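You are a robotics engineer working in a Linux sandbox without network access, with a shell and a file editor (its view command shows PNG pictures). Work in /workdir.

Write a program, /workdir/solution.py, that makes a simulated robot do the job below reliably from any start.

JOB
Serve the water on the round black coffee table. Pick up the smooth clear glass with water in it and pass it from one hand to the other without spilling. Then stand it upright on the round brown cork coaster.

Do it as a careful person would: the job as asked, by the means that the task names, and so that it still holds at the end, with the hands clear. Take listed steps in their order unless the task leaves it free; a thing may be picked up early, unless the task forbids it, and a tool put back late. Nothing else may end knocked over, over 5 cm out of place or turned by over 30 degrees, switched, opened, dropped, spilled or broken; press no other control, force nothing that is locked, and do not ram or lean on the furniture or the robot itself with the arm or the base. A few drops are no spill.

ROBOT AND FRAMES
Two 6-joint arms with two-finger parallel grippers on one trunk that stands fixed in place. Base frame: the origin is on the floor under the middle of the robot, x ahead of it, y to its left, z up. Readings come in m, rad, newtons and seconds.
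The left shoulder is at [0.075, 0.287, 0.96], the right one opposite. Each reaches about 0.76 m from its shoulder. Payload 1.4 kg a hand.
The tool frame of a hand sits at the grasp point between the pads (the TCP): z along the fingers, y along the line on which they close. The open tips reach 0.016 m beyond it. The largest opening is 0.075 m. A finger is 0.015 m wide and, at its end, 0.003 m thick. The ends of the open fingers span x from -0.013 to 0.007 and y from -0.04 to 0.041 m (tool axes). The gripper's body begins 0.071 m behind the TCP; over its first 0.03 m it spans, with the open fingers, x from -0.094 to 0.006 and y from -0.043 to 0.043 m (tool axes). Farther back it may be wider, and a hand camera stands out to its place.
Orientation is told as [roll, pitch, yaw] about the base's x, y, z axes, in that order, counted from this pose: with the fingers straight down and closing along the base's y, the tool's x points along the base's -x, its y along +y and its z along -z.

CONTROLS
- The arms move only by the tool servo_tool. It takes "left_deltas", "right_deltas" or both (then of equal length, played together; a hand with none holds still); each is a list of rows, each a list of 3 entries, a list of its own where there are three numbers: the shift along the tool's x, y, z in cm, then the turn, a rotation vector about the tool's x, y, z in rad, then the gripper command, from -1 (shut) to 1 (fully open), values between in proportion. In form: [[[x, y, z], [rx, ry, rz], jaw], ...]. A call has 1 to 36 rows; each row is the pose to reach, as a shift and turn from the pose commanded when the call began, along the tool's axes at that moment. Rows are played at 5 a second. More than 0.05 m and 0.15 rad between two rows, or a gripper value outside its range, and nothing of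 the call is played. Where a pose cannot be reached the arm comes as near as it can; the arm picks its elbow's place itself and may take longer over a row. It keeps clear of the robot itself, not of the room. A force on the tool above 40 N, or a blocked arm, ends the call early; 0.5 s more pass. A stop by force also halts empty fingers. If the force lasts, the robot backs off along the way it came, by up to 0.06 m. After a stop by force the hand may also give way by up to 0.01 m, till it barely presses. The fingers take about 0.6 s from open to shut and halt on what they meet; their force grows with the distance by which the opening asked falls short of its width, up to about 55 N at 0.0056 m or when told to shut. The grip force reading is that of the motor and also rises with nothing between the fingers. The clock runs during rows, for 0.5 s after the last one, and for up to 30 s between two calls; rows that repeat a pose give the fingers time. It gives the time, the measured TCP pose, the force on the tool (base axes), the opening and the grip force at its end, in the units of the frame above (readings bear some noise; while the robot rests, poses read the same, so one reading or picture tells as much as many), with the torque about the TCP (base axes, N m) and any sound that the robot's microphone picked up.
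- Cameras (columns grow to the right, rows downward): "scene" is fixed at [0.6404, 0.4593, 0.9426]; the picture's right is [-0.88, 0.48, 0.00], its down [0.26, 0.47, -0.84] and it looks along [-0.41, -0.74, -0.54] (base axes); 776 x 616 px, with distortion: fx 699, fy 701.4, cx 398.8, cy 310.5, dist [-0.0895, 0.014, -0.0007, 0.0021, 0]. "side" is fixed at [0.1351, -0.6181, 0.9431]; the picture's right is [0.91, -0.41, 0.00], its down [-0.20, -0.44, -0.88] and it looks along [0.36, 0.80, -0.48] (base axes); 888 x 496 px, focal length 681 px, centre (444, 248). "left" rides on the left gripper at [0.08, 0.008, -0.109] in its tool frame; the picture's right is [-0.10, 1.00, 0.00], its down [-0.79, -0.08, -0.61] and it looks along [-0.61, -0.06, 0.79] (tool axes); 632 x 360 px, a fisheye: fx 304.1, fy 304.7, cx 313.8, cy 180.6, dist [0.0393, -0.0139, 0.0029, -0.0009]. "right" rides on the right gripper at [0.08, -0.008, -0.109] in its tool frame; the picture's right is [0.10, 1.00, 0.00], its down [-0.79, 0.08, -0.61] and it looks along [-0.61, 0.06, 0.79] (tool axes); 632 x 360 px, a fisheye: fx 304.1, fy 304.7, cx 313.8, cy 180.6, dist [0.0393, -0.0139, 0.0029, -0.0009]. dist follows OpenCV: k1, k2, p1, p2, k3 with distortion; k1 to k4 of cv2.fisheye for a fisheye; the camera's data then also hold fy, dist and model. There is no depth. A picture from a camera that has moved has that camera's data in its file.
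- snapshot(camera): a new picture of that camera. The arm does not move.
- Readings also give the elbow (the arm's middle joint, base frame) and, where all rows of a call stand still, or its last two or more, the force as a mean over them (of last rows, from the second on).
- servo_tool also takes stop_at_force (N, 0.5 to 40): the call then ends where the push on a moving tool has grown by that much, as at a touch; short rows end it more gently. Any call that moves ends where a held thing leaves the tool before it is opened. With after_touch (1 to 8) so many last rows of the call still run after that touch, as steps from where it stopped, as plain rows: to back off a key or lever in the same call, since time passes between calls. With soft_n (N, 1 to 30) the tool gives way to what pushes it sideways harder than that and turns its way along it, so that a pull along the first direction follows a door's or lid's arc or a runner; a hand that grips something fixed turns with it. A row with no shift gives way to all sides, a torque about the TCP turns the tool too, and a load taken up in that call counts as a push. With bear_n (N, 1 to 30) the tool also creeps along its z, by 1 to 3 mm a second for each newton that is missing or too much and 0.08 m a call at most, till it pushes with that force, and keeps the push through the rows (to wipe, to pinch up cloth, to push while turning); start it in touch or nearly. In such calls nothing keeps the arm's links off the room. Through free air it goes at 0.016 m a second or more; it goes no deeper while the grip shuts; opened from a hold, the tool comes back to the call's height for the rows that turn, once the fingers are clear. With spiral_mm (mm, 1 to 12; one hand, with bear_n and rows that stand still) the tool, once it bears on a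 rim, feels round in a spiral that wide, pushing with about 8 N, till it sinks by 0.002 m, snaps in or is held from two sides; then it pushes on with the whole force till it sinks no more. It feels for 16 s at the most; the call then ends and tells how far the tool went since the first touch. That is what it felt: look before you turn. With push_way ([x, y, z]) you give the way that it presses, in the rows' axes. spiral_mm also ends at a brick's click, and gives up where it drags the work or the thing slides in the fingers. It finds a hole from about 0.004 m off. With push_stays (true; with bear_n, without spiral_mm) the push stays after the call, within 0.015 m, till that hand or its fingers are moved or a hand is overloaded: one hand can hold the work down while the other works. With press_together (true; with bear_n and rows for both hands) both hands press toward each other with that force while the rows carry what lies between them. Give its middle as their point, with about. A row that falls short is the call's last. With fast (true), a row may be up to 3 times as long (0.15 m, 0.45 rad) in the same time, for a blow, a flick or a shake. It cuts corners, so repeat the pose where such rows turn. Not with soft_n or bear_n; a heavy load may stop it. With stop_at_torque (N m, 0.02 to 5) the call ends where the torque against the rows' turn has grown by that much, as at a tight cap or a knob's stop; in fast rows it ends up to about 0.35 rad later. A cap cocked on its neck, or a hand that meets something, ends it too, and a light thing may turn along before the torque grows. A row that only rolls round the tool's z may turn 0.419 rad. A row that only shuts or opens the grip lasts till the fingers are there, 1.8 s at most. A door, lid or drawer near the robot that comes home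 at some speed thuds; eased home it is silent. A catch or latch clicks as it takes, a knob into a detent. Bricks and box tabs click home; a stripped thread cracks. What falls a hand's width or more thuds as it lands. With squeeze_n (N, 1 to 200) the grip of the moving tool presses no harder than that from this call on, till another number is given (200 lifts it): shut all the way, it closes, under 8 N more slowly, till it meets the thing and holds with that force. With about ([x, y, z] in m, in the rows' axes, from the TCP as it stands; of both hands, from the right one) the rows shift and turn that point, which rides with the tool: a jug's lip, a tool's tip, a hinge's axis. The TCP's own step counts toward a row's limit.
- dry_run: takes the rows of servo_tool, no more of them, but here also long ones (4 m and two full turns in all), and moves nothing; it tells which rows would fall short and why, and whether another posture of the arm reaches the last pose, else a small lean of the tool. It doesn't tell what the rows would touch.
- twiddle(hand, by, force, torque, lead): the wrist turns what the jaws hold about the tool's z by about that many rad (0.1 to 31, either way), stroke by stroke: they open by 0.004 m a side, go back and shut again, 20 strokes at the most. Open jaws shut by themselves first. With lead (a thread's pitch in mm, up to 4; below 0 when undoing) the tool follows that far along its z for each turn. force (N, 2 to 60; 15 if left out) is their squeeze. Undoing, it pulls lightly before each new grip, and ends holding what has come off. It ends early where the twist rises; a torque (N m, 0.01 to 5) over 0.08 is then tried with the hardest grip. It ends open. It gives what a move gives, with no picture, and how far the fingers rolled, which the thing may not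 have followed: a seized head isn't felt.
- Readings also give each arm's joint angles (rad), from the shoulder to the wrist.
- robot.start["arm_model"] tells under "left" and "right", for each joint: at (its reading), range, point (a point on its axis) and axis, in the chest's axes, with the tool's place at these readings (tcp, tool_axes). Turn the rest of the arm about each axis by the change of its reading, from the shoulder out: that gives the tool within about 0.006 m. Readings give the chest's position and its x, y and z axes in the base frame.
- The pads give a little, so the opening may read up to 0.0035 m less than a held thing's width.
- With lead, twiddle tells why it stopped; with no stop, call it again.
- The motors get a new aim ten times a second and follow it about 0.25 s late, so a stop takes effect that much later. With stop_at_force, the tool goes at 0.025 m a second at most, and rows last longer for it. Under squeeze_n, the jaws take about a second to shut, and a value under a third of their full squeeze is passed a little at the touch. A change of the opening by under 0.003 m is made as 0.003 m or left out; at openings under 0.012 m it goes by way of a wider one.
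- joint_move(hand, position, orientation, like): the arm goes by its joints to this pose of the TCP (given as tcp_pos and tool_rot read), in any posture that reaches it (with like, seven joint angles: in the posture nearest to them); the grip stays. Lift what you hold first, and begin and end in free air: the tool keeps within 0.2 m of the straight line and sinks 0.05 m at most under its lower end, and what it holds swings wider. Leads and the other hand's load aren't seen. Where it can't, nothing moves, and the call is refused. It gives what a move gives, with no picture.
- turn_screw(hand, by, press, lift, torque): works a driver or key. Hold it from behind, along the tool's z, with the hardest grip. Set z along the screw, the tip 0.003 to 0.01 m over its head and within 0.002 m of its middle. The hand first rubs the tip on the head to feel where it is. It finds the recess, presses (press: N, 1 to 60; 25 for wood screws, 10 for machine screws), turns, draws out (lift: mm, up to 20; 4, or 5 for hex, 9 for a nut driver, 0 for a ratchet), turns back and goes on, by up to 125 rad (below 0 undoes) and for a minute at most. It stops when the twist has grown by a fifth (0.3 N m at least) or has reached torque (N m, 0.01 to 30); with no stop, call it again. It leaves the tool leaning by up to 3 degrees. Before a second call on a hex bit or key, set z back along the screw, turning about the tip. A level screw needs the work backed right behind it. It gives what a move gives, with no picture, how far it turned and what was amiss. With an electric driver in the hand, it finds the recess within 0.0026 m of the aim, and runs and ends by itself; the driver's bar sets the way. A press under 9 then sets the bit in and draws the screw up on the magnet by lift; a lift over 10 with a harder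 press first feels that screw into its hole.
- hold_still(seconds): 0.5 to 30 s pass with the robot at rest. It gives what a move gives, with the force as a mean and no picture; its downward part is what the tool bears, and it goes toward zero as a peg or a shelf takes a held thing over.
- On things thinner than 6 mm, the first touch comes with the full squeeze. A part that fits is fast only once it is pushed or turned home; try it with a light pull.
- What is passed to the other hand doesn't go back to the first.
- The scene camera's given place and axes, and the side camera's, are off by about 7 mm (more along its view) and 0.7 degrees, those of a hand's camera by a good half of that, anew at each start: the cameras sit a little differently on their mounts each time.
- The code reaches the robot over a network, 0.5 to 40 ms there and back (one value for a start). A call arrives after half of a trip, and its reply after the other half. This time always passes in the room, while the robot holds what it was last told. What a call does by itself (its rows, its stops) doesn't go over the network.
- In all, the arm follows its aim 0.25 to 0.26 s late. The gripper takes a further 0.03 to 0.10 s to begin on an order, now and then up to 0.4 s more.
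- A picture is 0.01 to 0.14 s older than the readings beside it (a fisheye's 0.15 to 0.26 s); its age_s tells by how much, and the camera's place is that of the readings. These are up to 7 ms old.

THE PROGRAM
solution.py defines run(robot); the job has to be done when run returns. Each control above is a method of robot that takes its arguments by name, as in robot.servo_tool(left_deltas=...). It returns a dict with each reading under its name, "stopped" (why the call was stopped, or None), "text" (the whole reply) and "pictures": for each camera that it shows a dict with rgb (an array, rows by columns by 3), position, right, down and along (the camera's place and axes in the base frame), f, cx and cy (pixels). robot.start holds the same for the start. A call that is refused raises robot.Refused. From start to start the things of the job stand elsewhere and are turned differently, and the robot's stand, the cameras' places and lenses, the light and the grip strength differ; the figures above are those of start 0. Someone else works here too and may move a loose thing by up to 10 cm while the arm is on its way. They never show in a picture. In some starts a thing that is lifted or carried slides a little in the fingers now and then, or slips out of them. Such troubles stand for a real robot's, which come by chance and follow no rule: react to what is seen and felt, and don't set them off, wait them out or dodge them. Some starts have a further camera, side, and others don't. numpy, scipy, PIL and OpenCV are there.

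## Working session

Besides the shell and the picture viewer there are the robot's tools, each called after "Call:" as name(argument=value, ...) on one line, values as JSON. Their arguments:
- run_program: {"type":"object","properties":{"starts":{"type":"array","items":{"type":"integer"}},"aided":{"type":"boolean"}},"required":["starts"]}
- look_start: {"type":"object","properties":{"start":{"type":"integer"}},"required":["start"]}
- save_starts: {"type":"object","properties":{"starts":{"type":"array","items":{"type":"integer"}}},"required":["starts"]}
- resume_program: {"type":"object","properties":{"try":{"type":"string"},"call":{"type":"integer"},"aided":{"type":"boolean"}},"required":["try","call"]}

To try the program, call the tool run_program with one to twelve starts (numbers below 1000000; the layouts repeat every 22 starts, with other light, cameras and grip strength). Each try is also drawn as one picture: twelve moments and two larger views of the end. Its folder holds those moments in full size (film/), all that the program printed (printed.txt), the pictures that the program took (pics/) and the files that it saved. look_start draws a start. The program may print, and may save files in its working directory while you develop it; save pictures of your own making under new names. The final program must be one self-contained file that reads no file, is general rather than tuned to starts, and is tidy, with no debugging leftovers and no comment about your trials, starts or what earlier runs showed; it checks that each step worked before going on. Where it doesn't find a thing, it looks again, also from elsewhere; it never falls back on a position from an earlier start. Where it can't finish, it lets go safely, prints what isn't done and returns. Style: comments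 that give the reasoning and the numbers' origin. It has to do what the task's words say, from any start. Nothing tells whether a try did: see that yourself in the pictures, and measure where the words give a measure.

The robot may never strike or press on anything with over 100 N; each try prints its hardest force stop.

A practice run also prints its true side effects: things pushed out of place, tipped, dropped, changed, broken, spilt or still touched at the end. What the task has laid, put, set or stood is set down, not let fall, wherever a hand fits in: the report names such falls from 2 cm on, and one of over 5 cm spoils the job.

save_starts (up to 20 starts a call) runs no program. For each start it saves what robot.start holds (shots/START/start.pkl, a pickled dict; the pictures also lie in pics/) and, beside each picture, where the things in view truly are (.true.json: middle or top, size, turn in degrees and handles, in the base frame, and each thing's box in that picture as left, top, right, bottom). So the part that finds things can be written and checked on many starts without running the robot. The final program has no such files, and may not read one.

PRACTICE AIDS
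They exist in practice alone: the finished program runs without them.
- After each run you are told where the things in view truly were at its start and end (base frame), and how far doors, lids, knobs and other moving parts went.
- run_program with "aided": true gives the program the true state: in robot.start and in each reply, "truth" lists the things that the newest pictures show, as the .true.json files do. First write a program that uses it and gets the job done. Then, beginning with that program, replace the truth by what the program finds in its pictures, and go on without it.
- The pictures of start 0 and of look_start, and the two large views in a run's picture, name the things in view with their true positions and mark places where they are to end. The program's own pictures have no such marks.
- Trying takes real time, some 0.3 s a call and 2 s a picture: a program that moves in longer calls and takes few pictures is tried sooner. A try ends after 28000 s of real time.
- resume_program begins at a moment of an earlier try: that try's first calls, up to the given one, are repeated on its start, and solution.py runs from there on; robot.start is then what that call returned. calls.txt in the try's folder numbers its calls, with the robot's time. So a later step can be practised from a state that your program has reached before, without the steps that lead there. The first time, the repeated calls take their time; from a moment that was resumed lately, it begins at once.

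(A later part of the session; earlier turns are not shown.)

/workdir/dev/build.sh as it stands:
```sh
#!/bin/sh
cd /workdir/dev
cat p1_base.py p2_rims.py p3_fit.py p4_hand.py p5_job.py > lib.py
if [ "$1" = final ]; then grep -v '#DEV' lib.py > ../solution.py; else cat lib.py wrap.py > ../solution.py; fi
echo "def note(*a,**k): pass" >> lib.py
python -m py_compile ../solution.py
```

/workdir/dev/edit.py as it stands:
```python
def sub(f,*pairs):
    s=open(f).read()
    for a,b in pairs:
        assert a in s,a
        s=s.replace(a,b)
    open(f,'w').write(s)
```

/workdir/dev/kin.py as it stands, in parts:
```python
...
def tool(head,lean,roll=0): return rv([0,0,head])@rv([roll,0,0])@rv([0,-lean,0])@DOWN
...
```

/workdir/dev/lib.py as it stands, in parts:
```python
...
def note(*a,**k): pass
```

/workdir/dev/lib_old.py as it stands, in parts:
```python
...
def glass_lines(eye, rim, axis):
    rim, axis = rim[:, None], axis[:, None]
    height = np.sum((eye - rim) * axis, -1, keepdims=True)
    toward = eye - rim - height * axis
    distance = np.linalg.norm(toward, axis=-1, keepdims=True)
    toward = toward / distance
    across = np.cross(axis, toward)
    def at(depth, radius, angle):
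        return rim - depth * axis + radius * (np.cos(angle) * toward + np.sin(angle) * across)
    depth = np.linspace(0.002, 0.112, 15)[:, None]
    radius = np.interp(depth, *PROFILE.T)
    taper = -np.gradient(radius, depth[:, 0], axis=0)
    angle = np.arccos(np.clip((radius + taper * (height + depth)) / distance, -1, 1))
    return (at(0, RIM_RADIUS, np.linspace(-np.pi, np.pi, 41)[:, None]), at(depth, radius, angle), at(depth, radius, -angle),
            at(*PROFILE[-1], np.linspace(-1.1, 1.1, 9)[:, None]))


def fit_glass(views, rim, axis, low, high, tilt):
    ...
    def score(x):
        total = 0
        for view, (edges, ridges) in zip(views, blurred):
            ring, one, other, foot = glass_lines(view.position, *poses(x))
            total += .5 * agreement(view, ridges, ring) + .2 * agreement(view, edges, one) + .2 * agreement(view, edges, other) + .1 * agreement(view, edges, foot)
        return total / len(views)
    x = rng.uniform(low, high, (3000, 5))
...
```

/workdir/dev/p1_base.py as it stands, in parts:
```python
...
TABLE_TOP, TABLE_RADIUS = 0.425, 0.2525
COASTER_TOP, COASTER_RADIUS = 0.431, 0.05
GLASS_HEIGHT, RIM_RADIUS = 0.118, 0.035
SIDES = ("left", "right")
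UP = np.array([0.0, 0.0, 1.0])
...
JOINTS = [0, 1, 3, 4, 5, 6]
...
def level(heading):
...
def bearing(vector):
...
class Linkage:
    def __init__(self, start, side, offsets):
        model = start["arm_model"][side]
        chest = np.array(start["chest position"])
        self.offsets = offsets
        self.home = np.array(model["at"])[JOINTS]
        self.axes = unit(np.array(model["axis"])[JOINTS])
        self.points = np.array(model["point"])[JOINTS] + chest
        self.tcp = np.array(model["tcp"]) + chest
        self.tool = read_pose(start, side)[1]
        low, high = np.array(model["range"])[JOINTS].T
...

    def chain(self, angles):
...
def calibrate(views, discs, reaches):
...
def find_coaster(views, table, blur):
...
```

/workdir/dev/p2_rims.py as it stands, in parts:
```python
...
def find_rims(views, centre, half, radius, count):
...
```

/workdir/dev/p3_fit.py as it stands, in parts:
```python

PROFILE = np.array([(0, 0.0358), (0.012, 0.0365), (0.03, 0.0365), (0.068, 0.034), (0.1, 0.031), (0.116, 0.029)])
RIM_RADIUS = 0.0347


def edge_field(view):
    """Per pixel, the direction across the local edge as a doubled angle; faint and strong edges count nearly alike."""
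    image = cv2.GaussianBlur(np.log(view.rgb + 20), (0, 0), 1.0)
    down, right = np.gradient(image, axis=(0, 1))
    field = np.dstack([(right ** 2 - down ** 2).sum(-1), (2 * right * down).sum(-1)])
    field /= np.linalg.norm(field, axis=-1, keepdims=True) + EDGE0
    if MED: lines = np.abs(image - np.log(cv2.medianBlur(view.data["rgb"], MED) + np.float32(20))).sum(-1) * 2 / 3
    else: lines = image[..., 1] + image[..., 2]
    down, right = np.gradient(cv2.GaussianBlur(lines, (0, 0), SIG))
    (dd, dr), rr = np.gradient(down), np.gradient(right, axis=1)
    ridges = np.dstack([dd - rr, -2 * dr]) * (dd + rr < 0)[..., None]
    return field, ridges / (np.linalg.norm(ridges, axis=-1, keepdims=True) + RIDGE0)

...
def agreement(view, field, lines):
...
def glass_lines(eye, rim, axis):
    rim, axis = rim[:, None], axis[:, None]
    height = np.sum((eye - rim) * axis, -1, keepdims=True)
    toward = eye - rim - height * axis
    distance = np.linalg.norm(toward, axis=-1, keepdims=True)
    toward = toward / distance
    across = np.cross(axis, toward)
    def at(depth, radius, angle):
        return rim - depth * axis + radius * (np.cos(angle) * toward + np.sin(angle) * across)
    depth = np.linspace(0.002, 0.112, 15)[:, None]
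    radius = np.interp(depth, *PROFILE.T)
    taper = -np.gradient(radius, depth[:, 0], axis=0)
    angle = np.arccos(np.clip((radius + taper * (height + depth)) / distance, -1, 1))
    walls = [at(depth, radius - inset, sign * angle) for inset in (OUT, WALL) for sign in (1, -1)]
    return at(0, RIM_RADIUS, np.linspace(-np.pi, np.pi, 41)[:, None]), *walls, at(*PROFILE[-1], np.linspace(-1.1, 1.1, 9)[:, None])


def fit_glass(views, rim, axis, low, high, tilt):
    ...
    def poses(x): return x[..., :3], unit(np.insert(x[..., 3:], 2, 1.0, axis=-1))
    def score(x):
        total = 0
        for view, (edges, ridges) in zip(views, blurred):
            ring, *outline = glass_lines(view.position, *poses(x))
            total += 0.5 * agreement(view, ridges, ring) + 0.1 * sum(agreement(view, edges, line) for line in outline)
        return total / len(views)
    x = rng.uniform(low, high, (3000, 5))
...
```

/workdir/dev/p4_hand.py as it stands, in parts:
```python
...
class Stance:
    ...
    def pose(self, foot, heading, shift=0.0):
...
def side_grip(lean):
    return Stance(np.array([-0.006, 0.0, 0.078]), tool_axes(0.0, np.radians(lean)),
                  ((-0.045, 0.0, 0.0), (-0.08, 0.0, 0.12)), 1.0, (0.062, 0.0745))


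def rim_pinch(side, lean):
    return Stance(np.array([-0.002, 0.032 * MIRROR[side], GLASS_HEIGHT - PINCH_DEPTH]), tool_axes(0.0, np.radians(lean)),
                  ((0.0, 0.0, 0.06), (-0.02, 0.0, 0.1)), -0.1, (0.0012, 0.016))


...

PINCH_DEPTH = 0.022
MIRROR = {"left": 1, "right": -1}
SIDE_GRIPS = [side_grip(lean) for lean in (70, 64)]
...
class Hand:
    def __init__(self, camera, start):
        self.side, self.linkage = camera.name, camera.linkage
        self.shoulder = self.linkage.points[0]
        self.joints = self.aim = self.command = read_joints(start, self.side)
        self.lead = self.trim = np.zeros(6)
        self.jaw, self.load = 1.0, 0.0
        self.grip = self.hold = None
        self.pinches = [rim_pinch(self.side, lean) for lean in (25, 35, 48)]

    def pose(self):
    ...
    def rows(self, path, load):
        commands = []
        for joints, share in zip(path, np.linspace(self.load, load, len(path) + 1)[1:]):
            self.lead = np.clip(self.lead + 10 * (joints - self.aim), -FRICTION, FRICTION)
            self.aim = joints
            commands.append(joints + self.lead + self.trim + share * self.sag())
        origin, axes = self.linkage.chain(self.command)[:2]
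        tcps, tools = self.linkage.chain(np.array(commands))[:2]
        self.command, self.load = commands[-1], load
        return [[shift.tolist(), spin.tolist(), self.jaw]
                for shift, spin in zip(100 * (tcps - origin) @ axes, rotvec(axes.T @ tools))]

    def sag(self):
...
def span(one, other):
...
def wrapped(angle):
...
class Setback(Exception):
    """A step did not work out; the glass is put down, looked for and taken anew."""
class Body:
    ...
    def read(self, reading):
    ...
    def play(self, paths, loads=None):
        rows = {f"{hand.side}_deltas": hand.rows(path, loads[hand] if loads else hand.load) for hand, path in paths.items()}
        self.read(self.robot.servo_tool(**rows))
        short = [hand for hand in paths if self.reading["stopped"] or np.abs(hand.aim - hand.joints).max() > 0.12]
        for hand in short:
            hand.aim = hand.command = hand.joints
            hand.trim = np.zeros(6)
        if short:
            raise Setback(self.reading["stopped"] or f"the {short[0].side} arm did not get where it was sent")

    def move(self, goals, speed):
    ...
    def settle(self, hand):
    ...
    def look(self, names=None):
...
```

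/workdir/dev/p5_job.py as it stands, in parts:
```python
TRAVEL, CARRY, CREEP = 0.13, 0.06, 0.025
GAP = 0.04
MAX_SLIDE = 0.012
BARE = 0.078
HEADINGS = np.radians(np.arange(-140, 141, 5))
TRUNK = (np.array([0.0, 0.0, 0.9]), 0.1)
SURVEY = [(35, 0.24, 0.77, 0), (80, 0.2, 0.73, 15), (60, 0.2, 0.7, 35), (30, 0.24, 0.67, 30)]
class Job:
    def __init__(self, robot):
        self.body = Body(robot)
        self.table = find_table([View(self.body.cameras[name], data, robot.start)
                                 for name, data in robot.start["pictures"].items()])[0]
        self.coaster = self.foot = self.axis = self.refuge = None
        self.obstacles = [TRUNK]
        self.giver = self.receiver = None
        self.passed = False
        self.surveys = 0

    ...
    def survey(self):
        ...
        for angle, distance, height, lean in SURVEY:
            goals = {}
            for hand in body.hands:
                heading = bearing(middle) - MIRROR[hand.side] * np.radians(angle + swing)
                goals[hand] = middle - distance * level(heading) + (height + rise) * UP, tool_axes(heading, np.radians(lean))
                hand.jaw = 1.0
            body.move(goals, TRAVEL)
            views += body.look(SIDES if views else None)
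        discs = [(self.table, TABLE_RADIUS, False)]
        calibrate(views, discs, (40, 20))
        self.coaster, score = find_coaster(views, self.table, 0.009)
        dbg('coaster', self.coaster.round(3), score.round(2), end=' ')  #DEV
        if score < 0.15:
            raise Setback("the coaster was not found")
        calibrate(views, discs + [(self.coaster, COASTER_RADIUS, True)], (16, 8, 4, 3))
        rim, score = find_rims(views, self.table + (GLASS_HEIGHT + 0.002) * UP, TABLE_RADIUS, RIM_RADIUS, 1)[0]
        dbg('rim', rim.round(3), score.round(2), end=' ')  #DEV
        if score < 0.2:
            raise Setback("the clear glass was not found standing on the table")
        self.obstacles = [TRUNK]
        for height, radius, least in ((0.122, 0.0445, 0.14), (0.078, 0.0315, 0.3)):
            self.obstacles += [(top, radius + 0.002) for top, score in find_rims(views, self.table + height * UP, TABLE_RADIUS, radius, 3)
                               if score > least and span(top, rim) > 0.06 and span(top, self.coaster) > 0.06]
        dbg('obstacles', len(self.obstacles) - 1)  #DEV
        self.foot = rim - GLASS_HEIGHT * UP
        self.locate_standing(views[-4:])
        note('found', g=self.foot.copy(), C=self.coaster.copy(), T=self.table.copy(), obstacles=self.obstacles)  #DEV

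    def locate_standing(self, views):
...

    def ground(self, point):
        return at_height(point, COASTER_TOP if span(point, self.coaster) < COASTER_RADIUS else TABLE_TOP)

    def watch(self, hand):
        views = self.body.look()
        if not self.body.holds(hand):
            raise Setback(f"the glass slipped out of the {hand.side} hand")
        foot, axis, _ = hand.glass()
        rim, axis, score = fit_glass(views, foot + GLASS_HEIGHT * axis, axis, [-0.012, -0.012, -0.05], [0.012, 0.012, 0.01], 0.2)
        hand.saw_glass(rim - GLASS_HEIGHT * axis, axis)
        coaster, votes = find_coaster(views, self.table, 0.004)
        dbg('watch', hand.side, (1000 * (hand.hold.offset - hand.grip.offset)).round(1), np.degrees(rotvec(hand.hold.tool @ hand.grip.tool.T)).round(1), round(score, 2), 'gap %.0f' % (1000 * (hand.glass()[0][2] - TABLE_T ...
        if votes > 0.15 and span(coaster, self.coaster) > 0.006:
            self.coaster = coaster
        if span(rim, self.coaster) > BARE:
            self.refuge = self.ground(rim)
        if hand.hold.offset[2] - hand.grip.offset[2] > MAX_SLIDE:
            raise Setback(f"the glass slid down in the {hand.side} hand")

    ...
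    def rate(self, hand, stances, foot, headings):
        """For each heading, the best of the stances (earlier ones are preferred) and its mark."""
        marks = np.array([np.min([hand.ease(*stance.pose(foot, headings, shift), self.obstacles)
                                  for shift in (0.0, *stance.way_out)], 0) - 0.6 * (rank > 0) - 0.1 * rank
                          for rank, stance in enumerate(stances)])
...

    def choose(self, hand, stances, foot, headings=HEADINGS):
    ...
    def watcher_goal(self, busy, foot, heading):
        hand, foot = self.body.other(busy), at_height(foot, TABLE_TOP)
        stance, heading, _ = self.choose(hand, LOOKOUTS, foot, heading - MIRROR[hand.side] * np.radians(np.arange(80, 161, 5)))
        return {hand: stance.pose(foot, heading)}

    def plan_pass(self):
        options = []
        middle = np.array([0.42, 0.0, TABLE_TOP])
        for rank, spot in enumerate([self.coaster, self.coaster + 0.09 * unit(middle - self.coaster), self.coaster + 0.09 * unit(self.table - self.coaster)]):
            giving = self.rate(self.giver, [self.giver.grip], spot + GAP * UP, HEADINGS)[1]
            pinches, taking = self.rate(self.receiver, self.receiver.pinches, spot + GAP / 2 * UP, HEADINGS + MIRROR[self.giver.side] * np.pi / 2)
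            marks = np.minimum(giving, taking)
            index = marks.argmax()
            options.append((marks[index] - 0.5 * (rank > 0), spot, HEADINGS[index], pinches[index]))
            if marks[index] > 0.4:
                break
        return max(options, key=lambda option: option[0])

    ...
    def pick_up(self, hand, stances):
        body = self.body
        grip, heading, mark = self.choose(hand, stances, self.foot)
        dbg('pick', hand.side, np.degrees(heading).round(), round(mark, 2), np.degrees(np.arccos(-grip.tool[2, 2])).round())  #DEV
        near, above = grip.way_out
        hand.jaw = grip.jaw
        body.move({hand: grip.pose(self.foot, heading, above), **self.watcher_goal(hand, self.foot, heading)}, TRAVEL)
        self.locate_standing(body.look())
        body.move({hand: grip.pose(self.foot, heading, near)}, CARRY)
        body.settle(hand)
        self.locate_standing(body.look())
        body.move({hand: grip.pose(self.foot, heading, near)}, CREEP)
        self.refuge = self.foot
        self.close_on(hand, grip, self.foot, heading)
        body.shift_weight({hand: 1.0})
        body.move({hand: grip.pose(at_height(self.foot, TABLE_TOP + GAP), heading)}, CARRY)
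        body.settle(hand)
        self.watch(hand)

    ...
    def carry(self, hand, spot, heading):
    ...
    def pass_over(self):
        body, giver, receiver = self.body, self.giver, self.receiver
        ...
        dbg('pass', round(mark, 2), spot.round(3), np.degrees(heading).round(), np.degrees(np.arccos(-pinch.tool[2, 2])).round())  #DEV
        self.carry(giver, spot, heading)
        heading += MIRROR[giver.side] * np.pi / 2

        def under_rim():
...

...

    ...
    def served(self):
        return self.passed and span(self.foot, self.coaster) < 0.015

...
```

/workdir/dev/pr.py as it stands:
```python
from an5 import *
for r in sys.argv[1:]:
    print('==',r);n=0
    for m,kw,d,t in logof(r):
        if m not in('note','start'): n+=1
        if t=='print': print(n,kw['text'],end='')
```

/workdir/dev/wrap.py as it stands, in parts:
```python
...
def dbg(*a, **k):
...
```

```bash
cd /workdir/dev; python - <<'E'
from edit import *
sub('p3_fit.py',("""    if MED: lines = np.abs(image - np.log(cv2.medianBlur(view.data["rgb"], MED) + np.float32(20))).sum(-1) * 2 / 3
    else: lines = image[..., 1] + image[..., 2]
    down, right = np.gradient(cv2.GaussianBlur(lines, (0, 0), SIG))
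""","""    lines = np.abs(image - np.log(cv2.medianBlur(view.data["rgb"], 13) + np.float32(20))).sum(-1)
    down, right = np.gradient(cv2.GaussianBlur(lines, (0, 0), 1.3))
"""),("MED=9;SIG=1.3;OUT=0;WALL=.0025;EDGE0=1e-3;RIDGE0=.01",""),("+ EDGE0","+ 0.001"),("+ RIDGE0","+ 0.006"),
("[at(depth, radius - inset, sign * angle) for inset in (OUT, WALL) for sign in (1, -1)]","at(depth, radius, angle), at(depth, radius, -angle)"),
("""            ring, *outline = glass_lines(view.position, *poses(x))
            total += 0.5 * agreement(view, ridges, ring) + 0.1 * sum(agreement(view, edges, line) for line in outline)
""","""            ring, one, other, foot = glass_lines(view.position, *poses(x))
            total += .5 * agreement(view, ridges, ring) + .2 * agreement(view, edges, one) + .2 * agreement(view, edges, other) + .1 * agreement(view, edges, foot)
"""),("[(0, 0.0358), (0.012, 0.0365), (0.03, 0.0365), (0.068, 0.034), (0.1, 0.031), (0.116, 0.029)]","[(0, 0.0362), (0.012, 0.037), (0.03, 0.037), (0.068, 0.0345), (0.1, 0.0315), (0.116, 0.029)]"))
sub('p1_base.py',("""        low, high = np.array(model["range"])[JOINTS].T
        self.low, self.high = low + [0.04, 0.04, 0.3, 0.04, 0.2, 0.04], high - [0.04, 0.04, 0.04, 0.04, 0.2, 0.04]
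""","""        self.ends = np.array(model["range"])[JOINTS].T + [[0.02], [-0.02]]
        self.low, self.high = self.ends + [[0.02, 0.02, 0.25, 0.06, 0.2, 0.02], [-0.02, -0.02, -0.02, -0.02, -0.2, -0.02]]
"""))
sub('p4_hand.py',("commands.append(joints + self.lead + self.trim + share * self.sag())","commands.append(np.clip(joints + self.lead + self.trim + share * self.sag(), *self.linkage.ends))"),
("""        short = [hand for hand in paths if self.reading["stopped"] or np.abs(hand.aim - hand.joints).max() > 0.12]
        for hand in short:
            hand.aim = hand.command = hand.joints
            hand.trim = np.zeros(6)
        if short:
            raise Setback(self.reading["stopped"] or f"the {short[0].side} arm did not get where it was sent")
""","""        stopped = self.reading["stopped"]
        if stopped or "out of reach" in self.reading["text"] or any(np.abs(hand.aim - hand.joints).max() > 0.12 for hand in paths):
            for hand in paths:
                hand.aim, hand.trim = hand.joints, np.zeros(6)
                hand.command = hand.joints + (0.0 if stopped else hand.load * hand.sag())
            raise Setback(stopped or "an arm did not get where it was sent")
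"""),("for lean in (25, 35, 48)","for lean in (25, 33, 42)"),("np.array([-0.002, 0.032 * MIRROR[side]","np.array([0.0003 * (lean - 32), 0.032 * MIRROR[side]"))
s=open('p5_job.py').read()
a=s.index("        discs = [(self.table");b=s.index("    def ground(")
s=s[:a]+'''        if not self.calibrated:
            discs = [(self.table, TABLE_RADIUS, False)]
            calibrate(views, discs, (40, 20))
            discs.append((find_coaster(views, self.table, 0.009)[0], COASTER_RADIUS, True))
            calibrate(views, discs, (16, 8, 4, 3))
        self.calibrated = False
        self.coaster, votes = find_coaster(views, self.table, 0.004)
        dbg('coaster', self.coaster.round(3), votes.round(2))  #DEV
        if votes < COASTER_VOTES:
            raise Setback("the coaster was not found")
        vessels = find_vessels(views, self.table)
        dbg([(k[:2], t.round(3).tolist(), round(float(s), 2)) for k, t, s in vessels])  #DEV
        glasses = [top for kind, top, _ in vessels if kind[1] == RIM_RADIUS]
        if not glasses:
            raise Setback("the clear glass was not found standing on the table")
        self.obstacles = [TRUNK] + [(top, kind[1] + 0.002) for kind, top, _ in vessels if top is not glasses[0]]
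        self.foot = self.ground(glasses[0])
        self.locate(views[-4:])
        self.calibrated = True
        note('found', g=self.foot.copy(), C=self.coaster.copy(), T=self.table.copy(), obstacles=self.obstacles)  #DEV

    def locate(self, views):
        window = np.array([0.025, 0.025, 0.008])
        rim, self.axis, score = fit_glass(views, self.foot + GLASS_HEIGHT * UP, UP, -window, window, 0.17)
        dbg('standing', (1000 * (rim - GLASS_HEIGHT * UP - self.foot)).round(1), np.degrees(self.axis[:2]).round(1), round(score, 2))  #DEV
        if score < 0.25 or span(rim, self.foot) > 0.012:
            raise Setback("the glass is no longer where it was seen")
        self.foot = self.ground(rim)

    def sideways(self, view):
        """How far the glass lies to the side of where it is believed to be, at the height of the side grip."""
        window = np.array([0.008, 0.008, 0.005])
        rim, axis, score = fit_glass([view], self.foot + GLASS_HEIGHT * UP, self.axis, -window, window, 0.05)
        across = level(bearing(view.tool[:, 1]))
        dbg('sideways', (1000 * (rim - (GLASS_HEIGHT - GRIP_HEIGHT) * axis - self.foot) @ across).round(1), round(score, 2))  #DEV
        return (rim - (GLASS_HEIGHT - GRIP_HEIGHT) * axis - self.foot) @ across * across

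    def track_coaster(self, views):
        coaster, votes = find_coaster(views, self.table, 0.004)
        dbg('   coaster', (1000 * (coaster - self.coaster)).round(), votes.round(2))  #DEV
        if votes > COASTER_VOTES:
            self.coaster = coaster

'''+s[b:]
open('p5_job.py','w').write(s)
sub('p5_job.py',("        coaster, votes = find_coaster(views, self.table, 0.004)\n        dbg('watch'","        dbg('watch'"),(", 'coaster', (1000 * (coaster - self.coaster)).round(), votes.round(2))",")"),
("""        if votes > 0.15 and span(coaster, self.coaster) > 0.006:
            self.coaster = coaster
""","        self.track_coaster(views)\n"),("self.passed = False","self.calibrated = self.passed = False"),
("""        self.locate_standing(body.look())
        body.move({hand: grip.pose(self.foot, heading, near)}, CREEP)
""","""        views = body.look()
        self.locate(views)
        if stances is SIDE_GRIPS:
            self.foot = self.foot + self.sideways(next(view for view in views if view.camera.name == hand.side))
        body.move({hand: grip.pose(self.foot, heading, np.multiply(near, 0.8))}, CREEP)
        body.settle(hand)
"""),("locate_standing","locate"),("np.arange(80, 161, 5)","np.arange(80, 181, 5)"),
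("""        return [stances[i] for i in marks.argmax(0)], marks.max(0) - 0.1 * wrapped(headings - bearing(foot - hand.shoulder) + 0.25 * MIRROR[hand.side]) ** 2
""","""        inward = -MIRROR[hand.side] * wrapped(headings - bearing(foot - hand.shoulder))
        return [stances[i] for i in marks.argmax(0)], marks.max(0) - np.where(inward > 0, 0.1, 3.0) * inward ** 2
"""),("BARE = 0.078\n","BARE = 0.078\nCOASTER_VOTES = 0.15\n"),
("""            pinches, taking = self.rate(self.receiver, self.receiver.pinches, spot + GAP / 2 * UP, HEADINGS + MIRROR[self.giver.side] * np.pi / 2)
""","""            taking = self.rate(self.receiver, [pinch], spot + GAP / 2 * UP, HEADINGS + MIRROR[self.giver.side] * np.pi / 2)[1]
"""),("pinches[index]))","pinch))"),("        options = []\n        middle","        pinch = self.choose(self.receiver, self.receiver.pinches, self.coaster + GAP / 2 * UP)[0]\n        options = []\n        middle"),
("""        self.carry(giver, spot, heading)
""","""        self.carry(giver, spot, heading)
        body.settle(giver)
"""),("return self.passed and span(self.foot, self.coaster) < 0.015","return self.passed and span(self.foot, self.coaster) < 0.015 and self.axis[2] > np.cos(np.radians(5))"))
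sub('p4_hand.py',("[-0.006, 0.0, 0.078]","[-0.005, 0.0, GRIP_HEIGHT]"),("PINCH_DEPTH = 0.022","GRIP_HEIGHT, PINCH_DEPTH = 0.078, 0.022"))
s=open('p2_rims.py').read()
s+='''

VESSELS = [(0.1185, RIM_RADIUS, 0.16), (0.1245, RIM_RADIUS, 0.16), (0.122, 0.0445, 0.14), (0.078, 0.0315, 0.25)]


def find_vessels(views, table):
    rims = [(kind, top, votes) for kind in VESSELS for top, votes in find_rims(views, table + kind[0] * UP, TABLE_RADIUS + 0.02, kind[1], 3)
            if votes > kind[2] and span(top, table) < TABLE_RADIUS]
    vessels = []
    for rim in sorted(rims, key=lambda rim: -rim[2]):
        if all(span(rim[1], top) > 0.06 for _, top, _ in vessels):
            vessels.append(rim)
    return vessels
'''
open('p2_rims.py','w').write(s)
sub('p3_fit.py',("RIM_RADIUS = 0.0347\n",""));sub('p1_base.py',("0.118, 0.035","0.118, 0.0347"))
E
./build.sh; python t_plan.py | cut -c1-125
```

```text
 0 [ 0.47 -0.22] 	pick ln 70 h  50 m 0.95 | pass [ 0.47 -0.02] off 0.00 h  65 ln 25 m 0.71  | 30  -55  1.00 | 30  -40  1.00 |
 1 [ 0.46 -0.02] 	pick ln 70 h  70 m 0.96 | pass [0.56 0.06] off 0.00 h  60 ln 25 m 0.87  | 30  -45  1.00 | 30  -30  1.00 | 3
 2 [ 0.39 -0.11] 	pick ln 70 h  75 m 0.94 | pass [ 0.45 -0.02] off 0.09 h  70 ln 25 m 0.16  | 30  -60  1.00 | 30  -45  1.00 |
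 3 [ 0.48 -0.13] 	pick ln 70 h  60 m 0.96 | pass [0.44 0.06] off 0.00 h  70 ln 25 m 0.85  | 30  -45  1.00 | 30  -50  0.99 | 3
 4 [ 0.52 -0.09] 	pick ln 70 h  60 m 0.96 | pass [0.45 0.06] off 0.09 h  70 ln 25 m 0.36  | 30  -40  1.00 | 30  -50  0.99 | 3
 5 [ 0.53 -0.16] 	pick ln 70 h  50 m 0.17 | pass [0.42 0.01] off 0.09 h  75 ln 25 m 0.00  | 30  -45  1.00 | 30  -55  0.99 | 3
 6 [ 0.46 -0.2 ] 	pick ln 70 h  55 m 0.95 | pass [ 0.49 -0.01] off 0.00 h  65 ln 25 m 0.90  | 30  -55  1.00 | 30  -35  1.00 |
 7 [ 0.56 -0.15] 	pick ln 70 h  45 m 0.98 | pass [0.49 0.04] off 0.00 h  60 ln 25 m 0.99  | 30  -45  1.00 | 30  -35  1.00 | 3
 8 [ 0.44 -0.12] 	pick ln 70 h  65 m 0.95 | pass [0.5  0.05] off 0.00 h  60 ln 25 m 0.87  | 30  -50  1.00 | 30  -30  1.00 | 3
 9 [ 0.47 -0.09] 	pick ln 70 h  65 m 0.96 | pass [0.53 0.03] off 0.00 h  55 ln 25 m 0.99  | 30  -45  1.00 | 30  -30  1.00 | 3
10 [ 0.38 -0.01] 	pick ln 70 h  80 m 0.96 | pass [0.47 0.08] off 0.00 h  65 ln 25 m 0.86  | 30  -65  0.99 | 30  -40  1.00 | 3
11 [ 0.5  -0.03] 	pick ln 70 h  65 m 0.97 | pass [0.43 0.07] off 0.00 h  70 ln 25 m 0.88  | 30  -40  1.00 | 30  -50  0.99 | 3
12 [ 0.57 -0.06] 	pick ln 70 h  45 m 0.57 | pass [0.46 0.04] off 0.00 h  65 ln 25 m 0.81  | 30  -35  1.00 | 30  -45  1.00 | 3
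13 [0.4  0.12] 	pick ln 70 h  80 m 0.87 | pass [0.37 0.24] off 0.00 h  70 ln 25 m 1.00  | 30  -60  0.97 | 30  -60  0.92 | 30 
14 [ 0.58 -0.  ] 	pick ln 70 h  30 m 0.11 | pass [0.42 0.05] off 0.00 h  75 ln 25 m 0.65  | 30  -50  0.99 | 30  -55  0.99 | 3
15 [ 0.49 -0.23] 	pick ln 70 h  50 m 0.95 | pass [0.42 0.04] off 0.00 h  75 ln 25 m 0.58  | 30  -50  1.00 | 30  -55  0.99 | 3
16 [ 0.62 -0.09] 	pick ln 70 h  20 m 0.14 | pass [0.5  0.07] off 0.00 h  55 ln 25 m 0.99  | 30  -60  0.98 | 30  -30  1.00 | 3
17 [ 0.38 -0.04] 	pick ln 70 h  80 m 0.95 | pass [0.5  0.03] off 0.00 h  60 ln 25 m 0.87  | 30  -65  0.99 | 30  -35  1.00 | 3
18 [ 0.3  -0.09] 	pick ln 70 h  90 m 0.75 | pass [ 0.39 -0.02] off 0.00 h  75 ln 25 m 0.22  | 20  -70  0.08 | 30  -60  0.99 |
19 [ 0.54 -0.03] 	pick ln 70 h  55 m 0.66 | pass [0.5  0.08] off 0.09 h  55 ln 25 m 0.49  | 30  -35  1.00 | 30  -30  1.00 | 3
20 [ 0.52 -0.06] 	pick ln 70 h  55 m 0.55 | pass [0.55 0.08] off 0.00 h  50 ln 25 m 0.99  | 30  -40  1.00 | 30  -30  1.00 | 3
21 [ 0.49 -0.17] 	pick ln 70 h  55 m 0.96 | pass [0.45 0.04] off 0.00 h  70 ln 25 m 0.82  | 30  -50  1.00 | 30  -50  0.99 | 3
```

Call:
run_program(starts=[105,107,200,201,202,203,204,205,206,207,208,209], aided=true)

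```text
start 105: the program ran to its end; ended at 135 s after 126 calls; force stops 0; side effects: none; picture: runs/014_start105/film.png
truly, at the start (base frame, m): used clear glass middle [0.375, -0.036, 0.484], turned -155.0 degrees; coaster middle [0.503, 0.034, 0.428], turned -38.0 degrees; used paper cup middle [0.551, 0.164, 0.464], turned 10.0 degrees; used amber glass middle [0.595, -0.101, 0.486], turned 45.0 degrees; used smoked glass middle [0.686, 0.123, 0.486], turned 45.0 degrees; used paper cup middle [0.683, 0.021, 0.464], turned 165.0 degrees; round coffee table middle [0.55, 0.03, 0.212], turned 45.0 degrees
truly, at the end (base frame, m): used clear glass middle [0.504, 0.036, 0.49], turned 179.0 degrees; coaster middle [0.504, 0.034, 0.428], turned -38.0 degrees; used paper cup middle [0.551, 0.164, 0.464], turned 10.0 degrees; used amber glass middle [0.595, -0.101, 0.486], turned 45.0 degrees; used smoked glass middle [0.686, 0.123, 0.486], turned 45.0 degrees; used paper cup middle [0.683, 0.021, 0.464], turned 165.0 degrees; round coffee table middle [0.55, 0.03, 0.212], turned 45.0 degrees
126 Done: the glass was passed from hand to hand and stands on the coaster.
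126 cpu 21

start 107: the program ran to its end; ended at 135 s after 126 calls; force stops 0; side effects: none; picture: runs/014_start107/film.png
truly, at the start (base frame, m): used clear glass middle [0.544, -0.028, 0.484], turned -14.0 degrees; coaster middle [0.568, 0.139, 0.428], turned 125.0 degrees; used paper cup middle [0.718, 0.184, 0.464], turned 10.0 degrees
truly, at the end (base frame, m): used clear glass middle [0.57, 0.136, 0.49], turned 11.0 degrees; coaster middle [0.568, 0.139, 0.428], turned 125.0 degrees; used paper cup middle [0.718, 0.184, 0.464], turned 10.0 degrees; used amber glass middle [0.762, -0.081, 0.486], turned 45.0 degrees
126 Done: the glass was passed from hand to hand and stands on the coaster.
126 cpu 20

start 200: the program ran to its end; ended at 135 s after 126 calls; force stops 0; side effects: none; picture: runs/014_start200/film.png
truly, at the start (base frame, m): used clear glass middle [0.392, -0.107, 0.484], turned 39.0 degrees; coaster middle [0.374, 0.028, 0.428], turned 39.0 degrees; used paper cup middle [0.551, 0.088, 0.464], turned 10.0 degrees; used amber glass middle [0.595, -0.177, 0.486], turned 45.0 degrees; used smoked glass middle [0.686, 0.046, 0.486], turned 45.0 degrees; used paper cup middle [0.683, -0.055, 0.464], turned 165.0 degrees; round coffee table middle [0.55, -0.047, 0.212], turned 45.0 degrees
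truly, at the end (base frame, m): used clear glass middle [0.372, 0.029, 0.49], turned 23.0 degrees; coaster middle [0.374, 0.027, 0.428], turned 39.0 degrees; used paper cup middle [0.551, 0.088, 0.464], turned 10.0 degrees; used amber glass middle [0.595, -0.177, 0.486], turned 45.0 degrees; used smoked glass middle [0.686, 0.046, 0.486], turned 45.0 degrees; used paper cup middle [0.683, -0.055, 0.464], turned 165.0 degrees; round coffee table middle [0.55, -0.047, 0.212], turned 45.0 degrees
126 Done: the glass was passed from hand to hand and stands on the coaster.
126 cpu 22

start 201: the program ran to its end; ended at 193 s after 177 calls; force stops 0; side effects: none; picture: runs/014_start201/film.png
truly, at the start (base frame, m): used clear glass middle [0.485, -0.126, 0.484], turned 66.0 degrees; coaster middle [0.438, 0.057, 0.428], turned 126.0 degrees; used amber glass middle [0.635, -0.141, 0.486], turned 45.0 degrees; used paper cup middle [0.591, 0.124, 0.464], turned 10.0 degrees; used smoked glass middle [0.726, 0.082, 0.486], turned 45.0 degrees; used paper cup middle [0.723, -0.019, 0.464], turned 165.0 degrees
truly, at the end (base frame, m): used clear glass middle [0.441, 0.054, 0.49], turned 75.0 degrees; coaster middle [0.439, 0.056, 0.428], turned 126.0 degrees; used paper cup middle [0.591, 0.124, 0.464], turned 10.0 degrees; used amber glass middle [0.635, -0.141, 0.486], turned 45.0 degrees; used smoked glass middle [0.726, 0.082, 0.486], turned 45.0 degrees; used paper cup middle [0.723, -0.019, 0.464], turned 165.0 degrees; round coffee table middle [0.59, -0.011, 0.212], turned 45.0 degrees
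46 Setback: the glass slid down in the right hand.
177 Done: the glass was passed from hand to hand and stands on the coaster.
177 cpu 29

start 202: the program ran to its end; ended at 136 s after 126 calls; force stops 0; side effects: none; picture: runs/014_start202/film.png
truly, at the start (base frame, m): used clear glass middle [0.517, -0.09, 0.484], turned 118.0 degrees; coaster middle [0.409, -0.023, 0.428], turned 130.0 degrees; used paper cup middle [0.57, 0.036, 0.464], turned 10.0 degrees; used amber glass middle [0.614, -0.229, 0.486], turned 45.0 degrees; used smoked glass middle [0.705, -0.005, 0.486], turned 45.0 degrees; used paper cup middle [0.702, -0.107, 0.464], turned 165.0 degrees
truly, at the end (base frame, m): used clear glass middle [0.413, -0.029, 0.49], turned 124.0 degrees; coaster middle [0.41, -0.023, 0.428], turned 130.0 degrees; used paper cup middle [0.57, 0.036, 0.464], turned 10.0 degrees; used amber glass middle [0.614, -0.229, 0.486], turned 45.0 degrees; used smoked glass middle [0.705, -0.005, 0.486], turned 45.0 degrees; used paper cup middle [0.702, -0.107, 0.464], turned 165.0 degrees; round coffee table middle [0.569, -0.098, 0.212], turned 45.0 degrees
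126 Done: the glass was passed from hand to hand and stands on the coaster.
126 cpu 22

start 203: the program ran to its end; ended at 134 s after 122 calls; force stops 0; side effects: glass clear is still touched; picture: runs/014_start203/film.png
truly, at the start (base frame, m): used clear glass middle [0.527, -0.155, 0.484], turned -103.0 degrees; coaster middle [0.395, -0.073, 0.428], turned 76.0 degrees; used amber glass middle [0.616, -0.227, 0.486], turned 45.0 degrees; used paper cup middle [0.572, 0.038, 0.464], turned 10.0 degrees; used smoked glass middle [0.707, -0.003, 0.486], turned 45.0 degrees; used paper cup middle [0.704, -0.105, 0.464], turned 165.0 degrees; round coffee table middle [0.571, -0.096, 0.212], turned 45.0 degrees
truly, at the end (base frame, m): used clear glass middle [0.414, -0.018, 0.5], turned -83.0 degrees; coaster middle [0.395, -0.073, 0.428], turned 76.0 degrees; used paper cup middle [0.572, 0.038, 0.464], turned 10.0 degrees; round coffee table middle [0.571, -0.096, 0.212], turned 45.0 degrees; used smoked glass middle [0.707, -0.003, 0.486], turned 45.0 degrees; used amber glass middle [0.616, -0.227, 0.486], turned 45.0 degrees; used paper cup middle [0.704, -0.105, 0.464], turned 165.0 degrees
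39 Setback: stopped in row 7 (right hand): the held thing left the tool; the commanded pose is now the measured one.
118 Setback: an arm did not get where it was sent.
119 Setback: an arm did not get where it was sent.
120 Setback: an arm did not get where it was sent.
121 Setback: an arm did not get where it was sent.
122 Setback: an arm did not get where it was sent.
122 Not done
122 cpu 21

start 204: the program ran to its end; ended at 137 s after 126 calls; force stops 0; side effects: none; picture: runs/014_start204/film.png
truly, at the start (base frame, m): used clear glass middle [0.46, -0.198, 0.484], turned 93.0 degrees; coaster middle [0.488, -0.007, 0.428], turned 45.0 degrees; used paper cup middle [0.611, 0.033, 0.464], turned 10.0 degrees; used amber glass middle [0.655, -0.232, 0.486], turned 45.0 degrees; used smoked glass middle [0.746, -0.008, 0.486], turned 45.0 degrees
truly, at the end (base frame, m): used clear glass middle [0.492, -0.007, 0.49], turned 99.0 degrees; coaster middle [0.488, -0.008, 0.428], turned 45.0 degrees; used paper cup middle [0.611, 0.033, 0.464], turned 10.0 degrees; used amber glass middle [0.655, -0.232, 0.486], turned 45.0 degrees; used smoked glass middle [0.746, -0.008, 0.486], turned 45.0 degrees; used paper cup middle [0.743, -0.11, 0.464], turned 165.0 degrees; round coffee table middle [0.61, -0.101, 0.212], turned 45.0 degrees
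126 Done: the glass was passed from hand to hand and stands on the coaster.
126 cpu 20

start 205: the program ran to its end; ended at 139 s after 132 calls; force stops 0; side effects: none; picture: runs/014_start205/film.png
truly, at the start (base frame, m): used clear glass middle [0.563, -0.15, 0.484], turned 148.0 degrees; coaster middle [0.492, 0.038, 0.428], turned -123.0 degrees; used paper cup middle [0.661, 0.124, 0.464], turned 10.0 degrees; used amber glass middle [0.705, -0.141, 0.486], turned 45.0 degrees; used smoked glass middle [0.796, 0.083, 0.486], turned 45.0 degrees
truly, at the end (base frame, m): used clear glass middle [0.494, 0.038, 0.49], turned 173.0 degrees; coaster middle [0.492, 0.038, 0.428], turned -123.0 degrees; used paper cup middle [0.661, 0.124, 0.464], turned 10.0 degrees; used amber glass middle [0.705, -0.141, 0.486], turned 45.0 degrees; used smoked glass middle [0.796, 0.083, 0.486], turned 45.0 degrees
132 Done: the glass was passed from hand to hand and stands on the coaster.
132 cpu 21

start 206: the program ran to its end; ended at 154 s after 144 calls; force stops 0; side effects: none; picture: runs/014_start206/film.png
truly, at the start (base frame, m): used clear glass middle [0.442, -0.12, 0.484], turned -21.0 degrees; coaster middle [0.504, 0.052, 0.428], turned -45.0 degrees; used paper cup middle [0.569, 0.146, 0.464], turned 10.0 degrees; used amber glass middle [0.613, -0.119, 0.486], turned 45.0 degrees; used smoked glass middle [0.704, 0.104, 0.486], turned 45.0 degrees; used paper cup middle [0.701, 0.003, 0.464], turned 165.0 degrees
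truly, at the end (base frame, m): used clear glass middle [0.506, 0.049, 0.49], turned -19.0 degrees; coaster middle [0.504, 0.051, 0.428], turned -45.0 degrees; used paper cup middle [0.569, 0.146, 0.464], turned 10.0 degrees; used amber glass middle [0.613, -0.119, 0.486], turned 45.0 degrees; used smoked glass middle [0.704, 0.104, 0.486], turned 45.0 degrees; used paper cup middle [0.701, 0.003, 0.464], turned 165.0 degrees; round coffee table middle [0.569, 0.011, 0.212], turned 45.0 degrees
126 Setback: the glass is no longer where it was seen.
144 Done: the glass was passed from hand to hand and stands on the coaster.
144 cpu 25

start 207: the program ran to its end; ended at 136 s after 126 calls; force stops 0; side effects: none; picture: runs/014_start207/film.png
truly, at the start (base frame, m): used clear glass middle [0.469, -0.092, 0.484], turned -37.0 degrees; coaster middle [0.526, 0.026, 0.428], turned 45.0 degrees; used amber glass middle [0.692, -0.199, 0.486], turned 45.0 degrees; used paper cup middle [0.649, 0.066, 0.464], turned 10.0 degrees; used paper cup middle [0.78, -0.077, 0.464], turned 165.0 degrees
truly, at the end (base frame, m): used clear glass middle [0.528, 0.023, 0.49], turned -39.0 degrees; coaster middle [0.526, 0.026, 0.428], turned 45.0 degrees; used paper cup middle [0.649, 0.066, 0.464], turned 10.0 degrees; used amber glass middle [0.692, -0.199, 0.486], turned 45.0 degrees; used smoked glass middle [0.783, 0.025, 0.486], turned 45.0 degrees; used paper cup middle [0.78, -0.077, 0.464], turned 165.0 degrees
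126 Done: the glass was passed from hand to hand and stands on the coaster.
126 cpu 21

start 208: the program ran to its end; ended at 134 s after 126 calls; force stops 0; side effects: none; picture: runs/014_start208/film.png
truly, at the start (base frame, m): used clear glass middle [0.376, -0.01, 0.484], turned 155.0 degrees; coaster middle [0.47, 0.085, 0.428], turned 48.0 degrees; used amber glass middle [0.587, -0.093, 0.486], turned 45.0 degrees; used paper cup middle [0.543, 0.172, 0.464], turned 10.0 degrees; used smoked glass middle [0.678, 0.13, 0.486], turned 45.0 degrees; used paper cup middle [0.675, 0.029, 0.464], turned 165.0 degrees
truly, at the end (base frame, m): used clear glass middle [0.47, 0.082, 0.49], turned 136.0 degrees; coaster middle [0.47, 0.084, 0.428], turned 48.0 degrees; used paper cup middle [0.543, 0.172, 0.464], turned 10.0 degrees; used amber glass middle [0.587, -0.093, 0.486], turned 45.0 degrees; used smoked glass middle [0.678, 0.13, 0.486], turned 45.0 degrees; used paper cup middle [0.675, 0.029, 0.464], turned 165.0 degrees; round coffee table middle [0.542, 0.037, 0.212], turned 45.0 degrees
126 Done: the glass was passed from hand to hand and stands on the coaster.
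126 cpu 20

start 209: the program ran to its end; ended at 138 s after 126 calls; force stops 0; side effects: none; picture: runs/014_start209/film.png
truly, at the start (base frame, m): used clear glass middle [0.496, -0.032, 0.484], turned -134.0 degrees; coaster middle [0.434, 0.074, 0.428], turned 133.0 degrees; used amber glass middle [0.65, -0.122, 0.486], turned 45.0 degrees; used paper cup middle [0.606, 0.143, 0.464], turned 10.0 degrees; used paper cup middle [0.738, 0.0, 0.464], turned 165.0 degrees; used smoked glass middle [0.741, 0.101, 0.486], turned 45.0 degrees; round coffee table middle [0.605, 0.008, 0.212], turned 45.0 degrees
truly, at the end (base frame, m): used clear glass middle [0.438, 0.075, 0.49], turned -121.0 degrees; coaster middle [0.434, 0.073, 0.428], turned 133.0 degrees; used paper cup middle [0.606, 0.143, 0.464], turned 10.0 degrees; used amber glass middle [0.65, -0.122, 0.486], turned 45.0 degrees; used smoked glass middle [0.741, 0.101, 0.486], turned 45.0 degrees; used paper cup middle [0.738, 0.0, 0.464], turned 165.0 degrees
126 Done: the glass was passed from hand to hand and stands on the coaster.
126 cpu 22
```

```bash
cd /workdir/dev; python an6.py 014_start203 112 122 left | cut -c1-230; python an6.py 014_start203 112 119 right | head -4| cut -c1-230; python pr.py 014_start203 | grep -v '  coaster' | cut -c1-250; python an5.py 014_start201 36 52 | cut -c1-130;  python pr.py 014_start206 | tail -9| cut -c1-350
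```

```text
112 124.7 cmd [ 0.664  1.191  1.602 -0.040  1.726  0.388] q [ 0.654  1.183  1.602 -0.042  1.737  0.387] aim tcp [ 0.428  0.026  0.617] tcp [ 0.430  0.025  0.617] wr [ 0.382  0.053  0.851] [1.7, -0.2, -0.9]
117 127.4 cmd [ 0.680  1.230  1.581 -0.045  1.743  0.412] q [ 0.665  1.199  1.599 -0.049  1.744  0.398] aim tcp [ 0.424  0.020  0.611] tcp [ 0.426  0.023  0.611] wr [ 0.379  0.050  0.845] [-1.0, 3.4, 4.4]
118 131.3 cmd [ 0.692  1.447  1.446 -0.125  1.747  0.424] q [ 0.677  1.372  1.487 -0.117  1.766  0.414] aim tcp [ 0.419  0.017  0.545] tcp [ 0.426  0.020  0.561] wr [ 0.375  0.046  0.793] [-2.9, 5.1, 7.6]
119 132.1 cmd [ 0.680  1.382  1.483 -0.121  1.771  0.418] q [ 0.677  1.372  1.487 -0.117  1.766  0.414] aim tcp [ 0.426  0.020  0.561] tcp [ 0.426  0.020  0.561] wr [ 0.375  0.046  0.793] [-2.2, 5.1, 7.7]
120 132.8 cmd [ 0.680  1.382  1.483 -0.121  1.771  0.418] q [ 0.677  1.372  1.487 -0.117  1.766  0.414] aim tcp [ 0.426  0.020  0.561] tcp [ 0.426  0.020  0.561] wr [ 0.375  0.046  0.793] [-1.4, 5.1, 7.8]
121 133.5 cmd [ 0.680  1.382  1.483 -0.121  1.771  0.418] q [ 0.677  1.372  1.487 -0.117  1.766  0.414] aim tcp [ 0.426  0.020  0.561] tcp [ 0.426  0.020  0.561] wr [ 0.375  0.046  0.793] [-3.0, 6.2, 7.6]
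122 134.2 cmd [ 0.680  1.382  1.483 -0.121  1.771  0.418] q [ 0.677  1.372  1.485 -0.117  1.766  0.414] aim tcp [ 0.426  0.020  0.561] tcp [ 0.427  0.019  0.561] wr [ 0.376  0.046  0.794] [-2.5, 5.1, 7.8]
clock: 134.2
left_tcp_pos: [0.429, 0.0223, 0.5565]
left_tool_rot: [0.009, -0.443, -0.227]
left_wrist_force: [-2.5, 5.1, 7.8]
left_moment: [-0.26, 0.0, -0.09]
left_gripper_width: 0.034
left_finger_force: 0.1
left_joint angles: [0.677, 1.372, 0.0, 1.485, -0.117, 1.766, 0.414]
left_elbow: [0.2768, 0.1252, 1.012]
left hand out of reach, approached as far as the arm can: row 1 (row 1: the arm would meet the other arm; short by 0.004 m and 0.0 rad)
right_tcp_pos: [0.4105, 0.0077, 0.5354]
right_tool_rot: [0.103, -1.133, 1.187]
right_wrist_force: [0.0, -2.8, -3.4]
right_moment: [0.33, 0.0, 0.0]
right_gripper_width: 0.0707
right_finger_force: 43.6
right_joint angles: [0.515, 1.656, 0.0, 1.648, -1.152, 0.876, -0.351]
right_elbow: [0.3061, -0.1599, 0.938]
left joints allow a turn about the tool's z of: [0.0, -1.571]
chest position: [0.0, -0.0001, 0.9598]
chest axes: [[1.0, 0.0, 0.0], [0.0, 1.0, 0.0], [0.0, 0.0, 1.0]] [ 0.011 -0.020  0.032 -0.028  0.003 -0.020]
112 124.7 cmd [ 0.527  1.629  1.633 -1.245  0.831 -0.353] q [ 0.524  1.639  1.641 -1.194  0.860 -0.356] aim tcp [ 0.422  0.011  0.545] tcp [ 0.418  0.008  0.539] wr [ 0.327 -0.145  0.691] [0.4, -0.5, -1.2]
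117 127.4 cmd [ 0.527  1.629  1.633 -1.245  0.831 -0.353] q [ 0.524  1.648  1.644 -1.185  0.860 -0.356] aim tcp [ 0.422  0.011  0.545] tcp [ 0.413  0.005  0.534] wr [ 0.325 -0.147  0.688] [-1.1, -1.6, -2.2]
118 131.3 cmd [ 0.527  1.629  1.633 -1.245  0.831 -0.353] q [ 0.515  1.655  1.648 -1.152  0.876 -0.351] aim tcp [ 0.422  0.011  0.545] tcp [ 0.409 -0.004  0.524] wr [ 0.324 -0.151  0.686] [0.6, -3.2, -3.6]
119 132.1 cmd [ 0.527  1.629  1.633 -1.245  0.831 -0.353] q [ 0.515  1.655  1.648 -1.152  0.876 -0.351] aim tcp [ 0.422  0.011  0.545] tcp [ 0.409 -0.004  0.524] wr [ 0.324 -0.151  0.686] [0.9, -2.4, -4.7]
== 014_start203
18 coaster [ 0.387 -0.073  0.431] 0.62
18 [((0.078, 0.0315), [0.567, 0.033, 0.503], 0.53), ((0.1185, 0.0347), [0.518, -0.159, 0.543], 0.5), ((0.078, 0.0315), [0.696, -0.112, 0.503], 0.44), ((0.122, 0.0445), [0.606, -0.232, 0.547], 0.4), ((0.122, 0.0445), [0.699, -0.009, 0.547], 0.18)]
18 standing [ 0.2 -0.9 -1.1] [-0.  0.] 0.64
18 pick right 50.0 0.14 70.0
24 standing [ 1.2  1.5 -0.6] [0.1 0.3] 0.53
32 standing [-0.2  0.2  0.1] [-0.3  0.1] 0.58
32 sideways 2.4 0.51
39 Setback: stopped in row 7 (right hand): the held thing left the tool; the commanded pose is now the measured one.
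59 coaster [ 0.39  -0.073  0.431] 0.58
59 [((0.1185, 0.0347), [0.527, -0.154, 0.543], 0.46), ((0.078, 0.0315), [0.569, 0.033, 0.503], 0.45), ((0.122, 0.0445), [0.608, -0.232, 0.547], 0.37), ((0.078, 0.0315), [0.696, -0.114, 0.503], 0.35), ((0.122, 0.0445), [0.705, -0.009, 0.547], 0.16)]
59 standing [-0.4 -0.9  0.3] [ 0.3 -0.1] 0.53
59 pick right 50.0 -0.02 70.0
65 standing [ 0.1  2.5 -0.2] [-0.1  0.3] 0.53
73 standing [-0.7  1.1  2.3] [-0.1 -0.6] 0.56
73 sideways -0.5 0.51
87 watch right [5.8 0.3 4.7] [-0.4  3.3 -0. ] 0.41 gap 37
87 pass -0.03 [0.423 0.006 0.425] 75.0 25.0
93 watch right [7.7 1.5 1.7] [0.1 3.3 0. ] 0.44 gap 43
99 watch right [9.8 2.1 1.5] [0.9 3.3 0. ] 0.37 gap 42
105 watch right [18.9  3.8  4.4] [0.8 7.9 0.1] 0.37 gap 38
116 watch right [21.5  4.4  4.8] [1.4 9.3 0.1] 0.26 gap 30
118 Setback: an arm did not get where it was sent.
119 Setback: an arm did not get where it was sent.
120 Setback: an arm did not get where it was sent.
121 Setback: an arm did not get where it was sent.
122 Setback: an arm did not get where it was sent.
122 Not done
 36  39.6  pick_up>close_on>move |r [   3   -2  -19] ln 70.2 rl  0.3 w 75.0 e [   1    1    0] t 0 gap 0 
 37  41.1 ck_up>close_on>set_jaw |r [   3   -3  -19] ln 70.2 rl  0.4 w 72.4 e [   1    1   -0] t 0 gap 0 
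 38  42.6   pick_up>shift_weight |r [   3   -3  -20] ln 70.3 rl  0.3 w 72.4 e [   1    1    1] t 0 gap 0 
 39  44.5  <module>>pick_up>move |r [   2   -2  -20] ln 69.6 rl  1.1 w 72.4 e [  -2    5   -4] t 1 gap 35 
 40  46.0         pick_up>settle |r [   1   -1  -65] ln 71.1 rl -1.7 w 70.0 e [   3   -5    6] t 0 gap 0 
 41  46.9         pick_up>settle |r [   1   -3  -65] ln 71.1 rl -1.5 w 70.0 e [   3   -4    6] t 0 gap 0 
 42  47.9 le>>pick_up>watch>look |r [   1   -3  -65] ln 71.1 rl -1.4 w 70.0 e [   3   -4    6] t 0 gap 0 
      ## watch right [ 3.6 -0.  45.3] [-0.9 -1.1  0. ] 0.47 gap 1
      ## coaster [0. 0. 0.] 0.47
      ## Setback: the glass slid down in the right hand.
 47  50.8 >>let_go>set_down>move |r [   0   -0  -66] ln 71.2 rl -1.0 w 70.0 e [   1   -1    2] t 1 gap 0 
 48  52.3 >set_down>shift_weight |r [   0   -1  -66] ln 71.0 rl -0.7 w 70.0 e [   1   -1    2] t 1 gap 0 
      ## sunk [1.9 0.5 1.6]
 49  53.8 t_down>release>set_jaw |r [   1    0  -65] ln 71.0 rl -0.3 w 75.0 e [   1   -1    1] t 0 gap 0 
 50  57.6 >set_down>release>move |r [  50   -5  -59] ln 70.1 rl  0.8 w 75.0 e [  -3    5   -6] t 0 gap 0 
 51  60.1 >set_down>release>move t 0 gap 0 
105 sunk [-0.3  1.   3.3]
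126 coaster [0.511 0.054 0.431] 0.3
126 [((0.1245, 0.0347), [0.514, 0.052, 0.549], 0.35), ((0.078, 0.0315), [0.575, 0.15, 0.503], 0.31), ((0.122, 0.0445), [0.622, -0.117, 0.547], 0.28), ((0.078, 0.0315), [0.707, 0.007, 0.503], 0.25)]
126 standing [ 25.  -12.    3.6] [-3.2  2.9] 0.27
126 Setback: the glass is no longer where it was seen.
144 coaster [0.511 0.054 0.431] 0.4
144 [((0.1245, 0.0347), [0.514, 0.053, 0.549], 0.54), ((0.078, 0.0315), [0.575, 0.15, 0.503], 0.44), ((0.078, 0.0315), [0.709, 0.008, 0.503], 0.43), ((0.122, 0.0445), [0.623, -0.117, 0.547], 0.39), ((0.122, 0.0445), [0.71, 0.11, 0.547], 0.16)]
144 standing [-0.7 -0.2 -0.4] [-0.1  0.3] 0.61
144 Done: the glass was passed from hand to hand and stands on the coaster.
```

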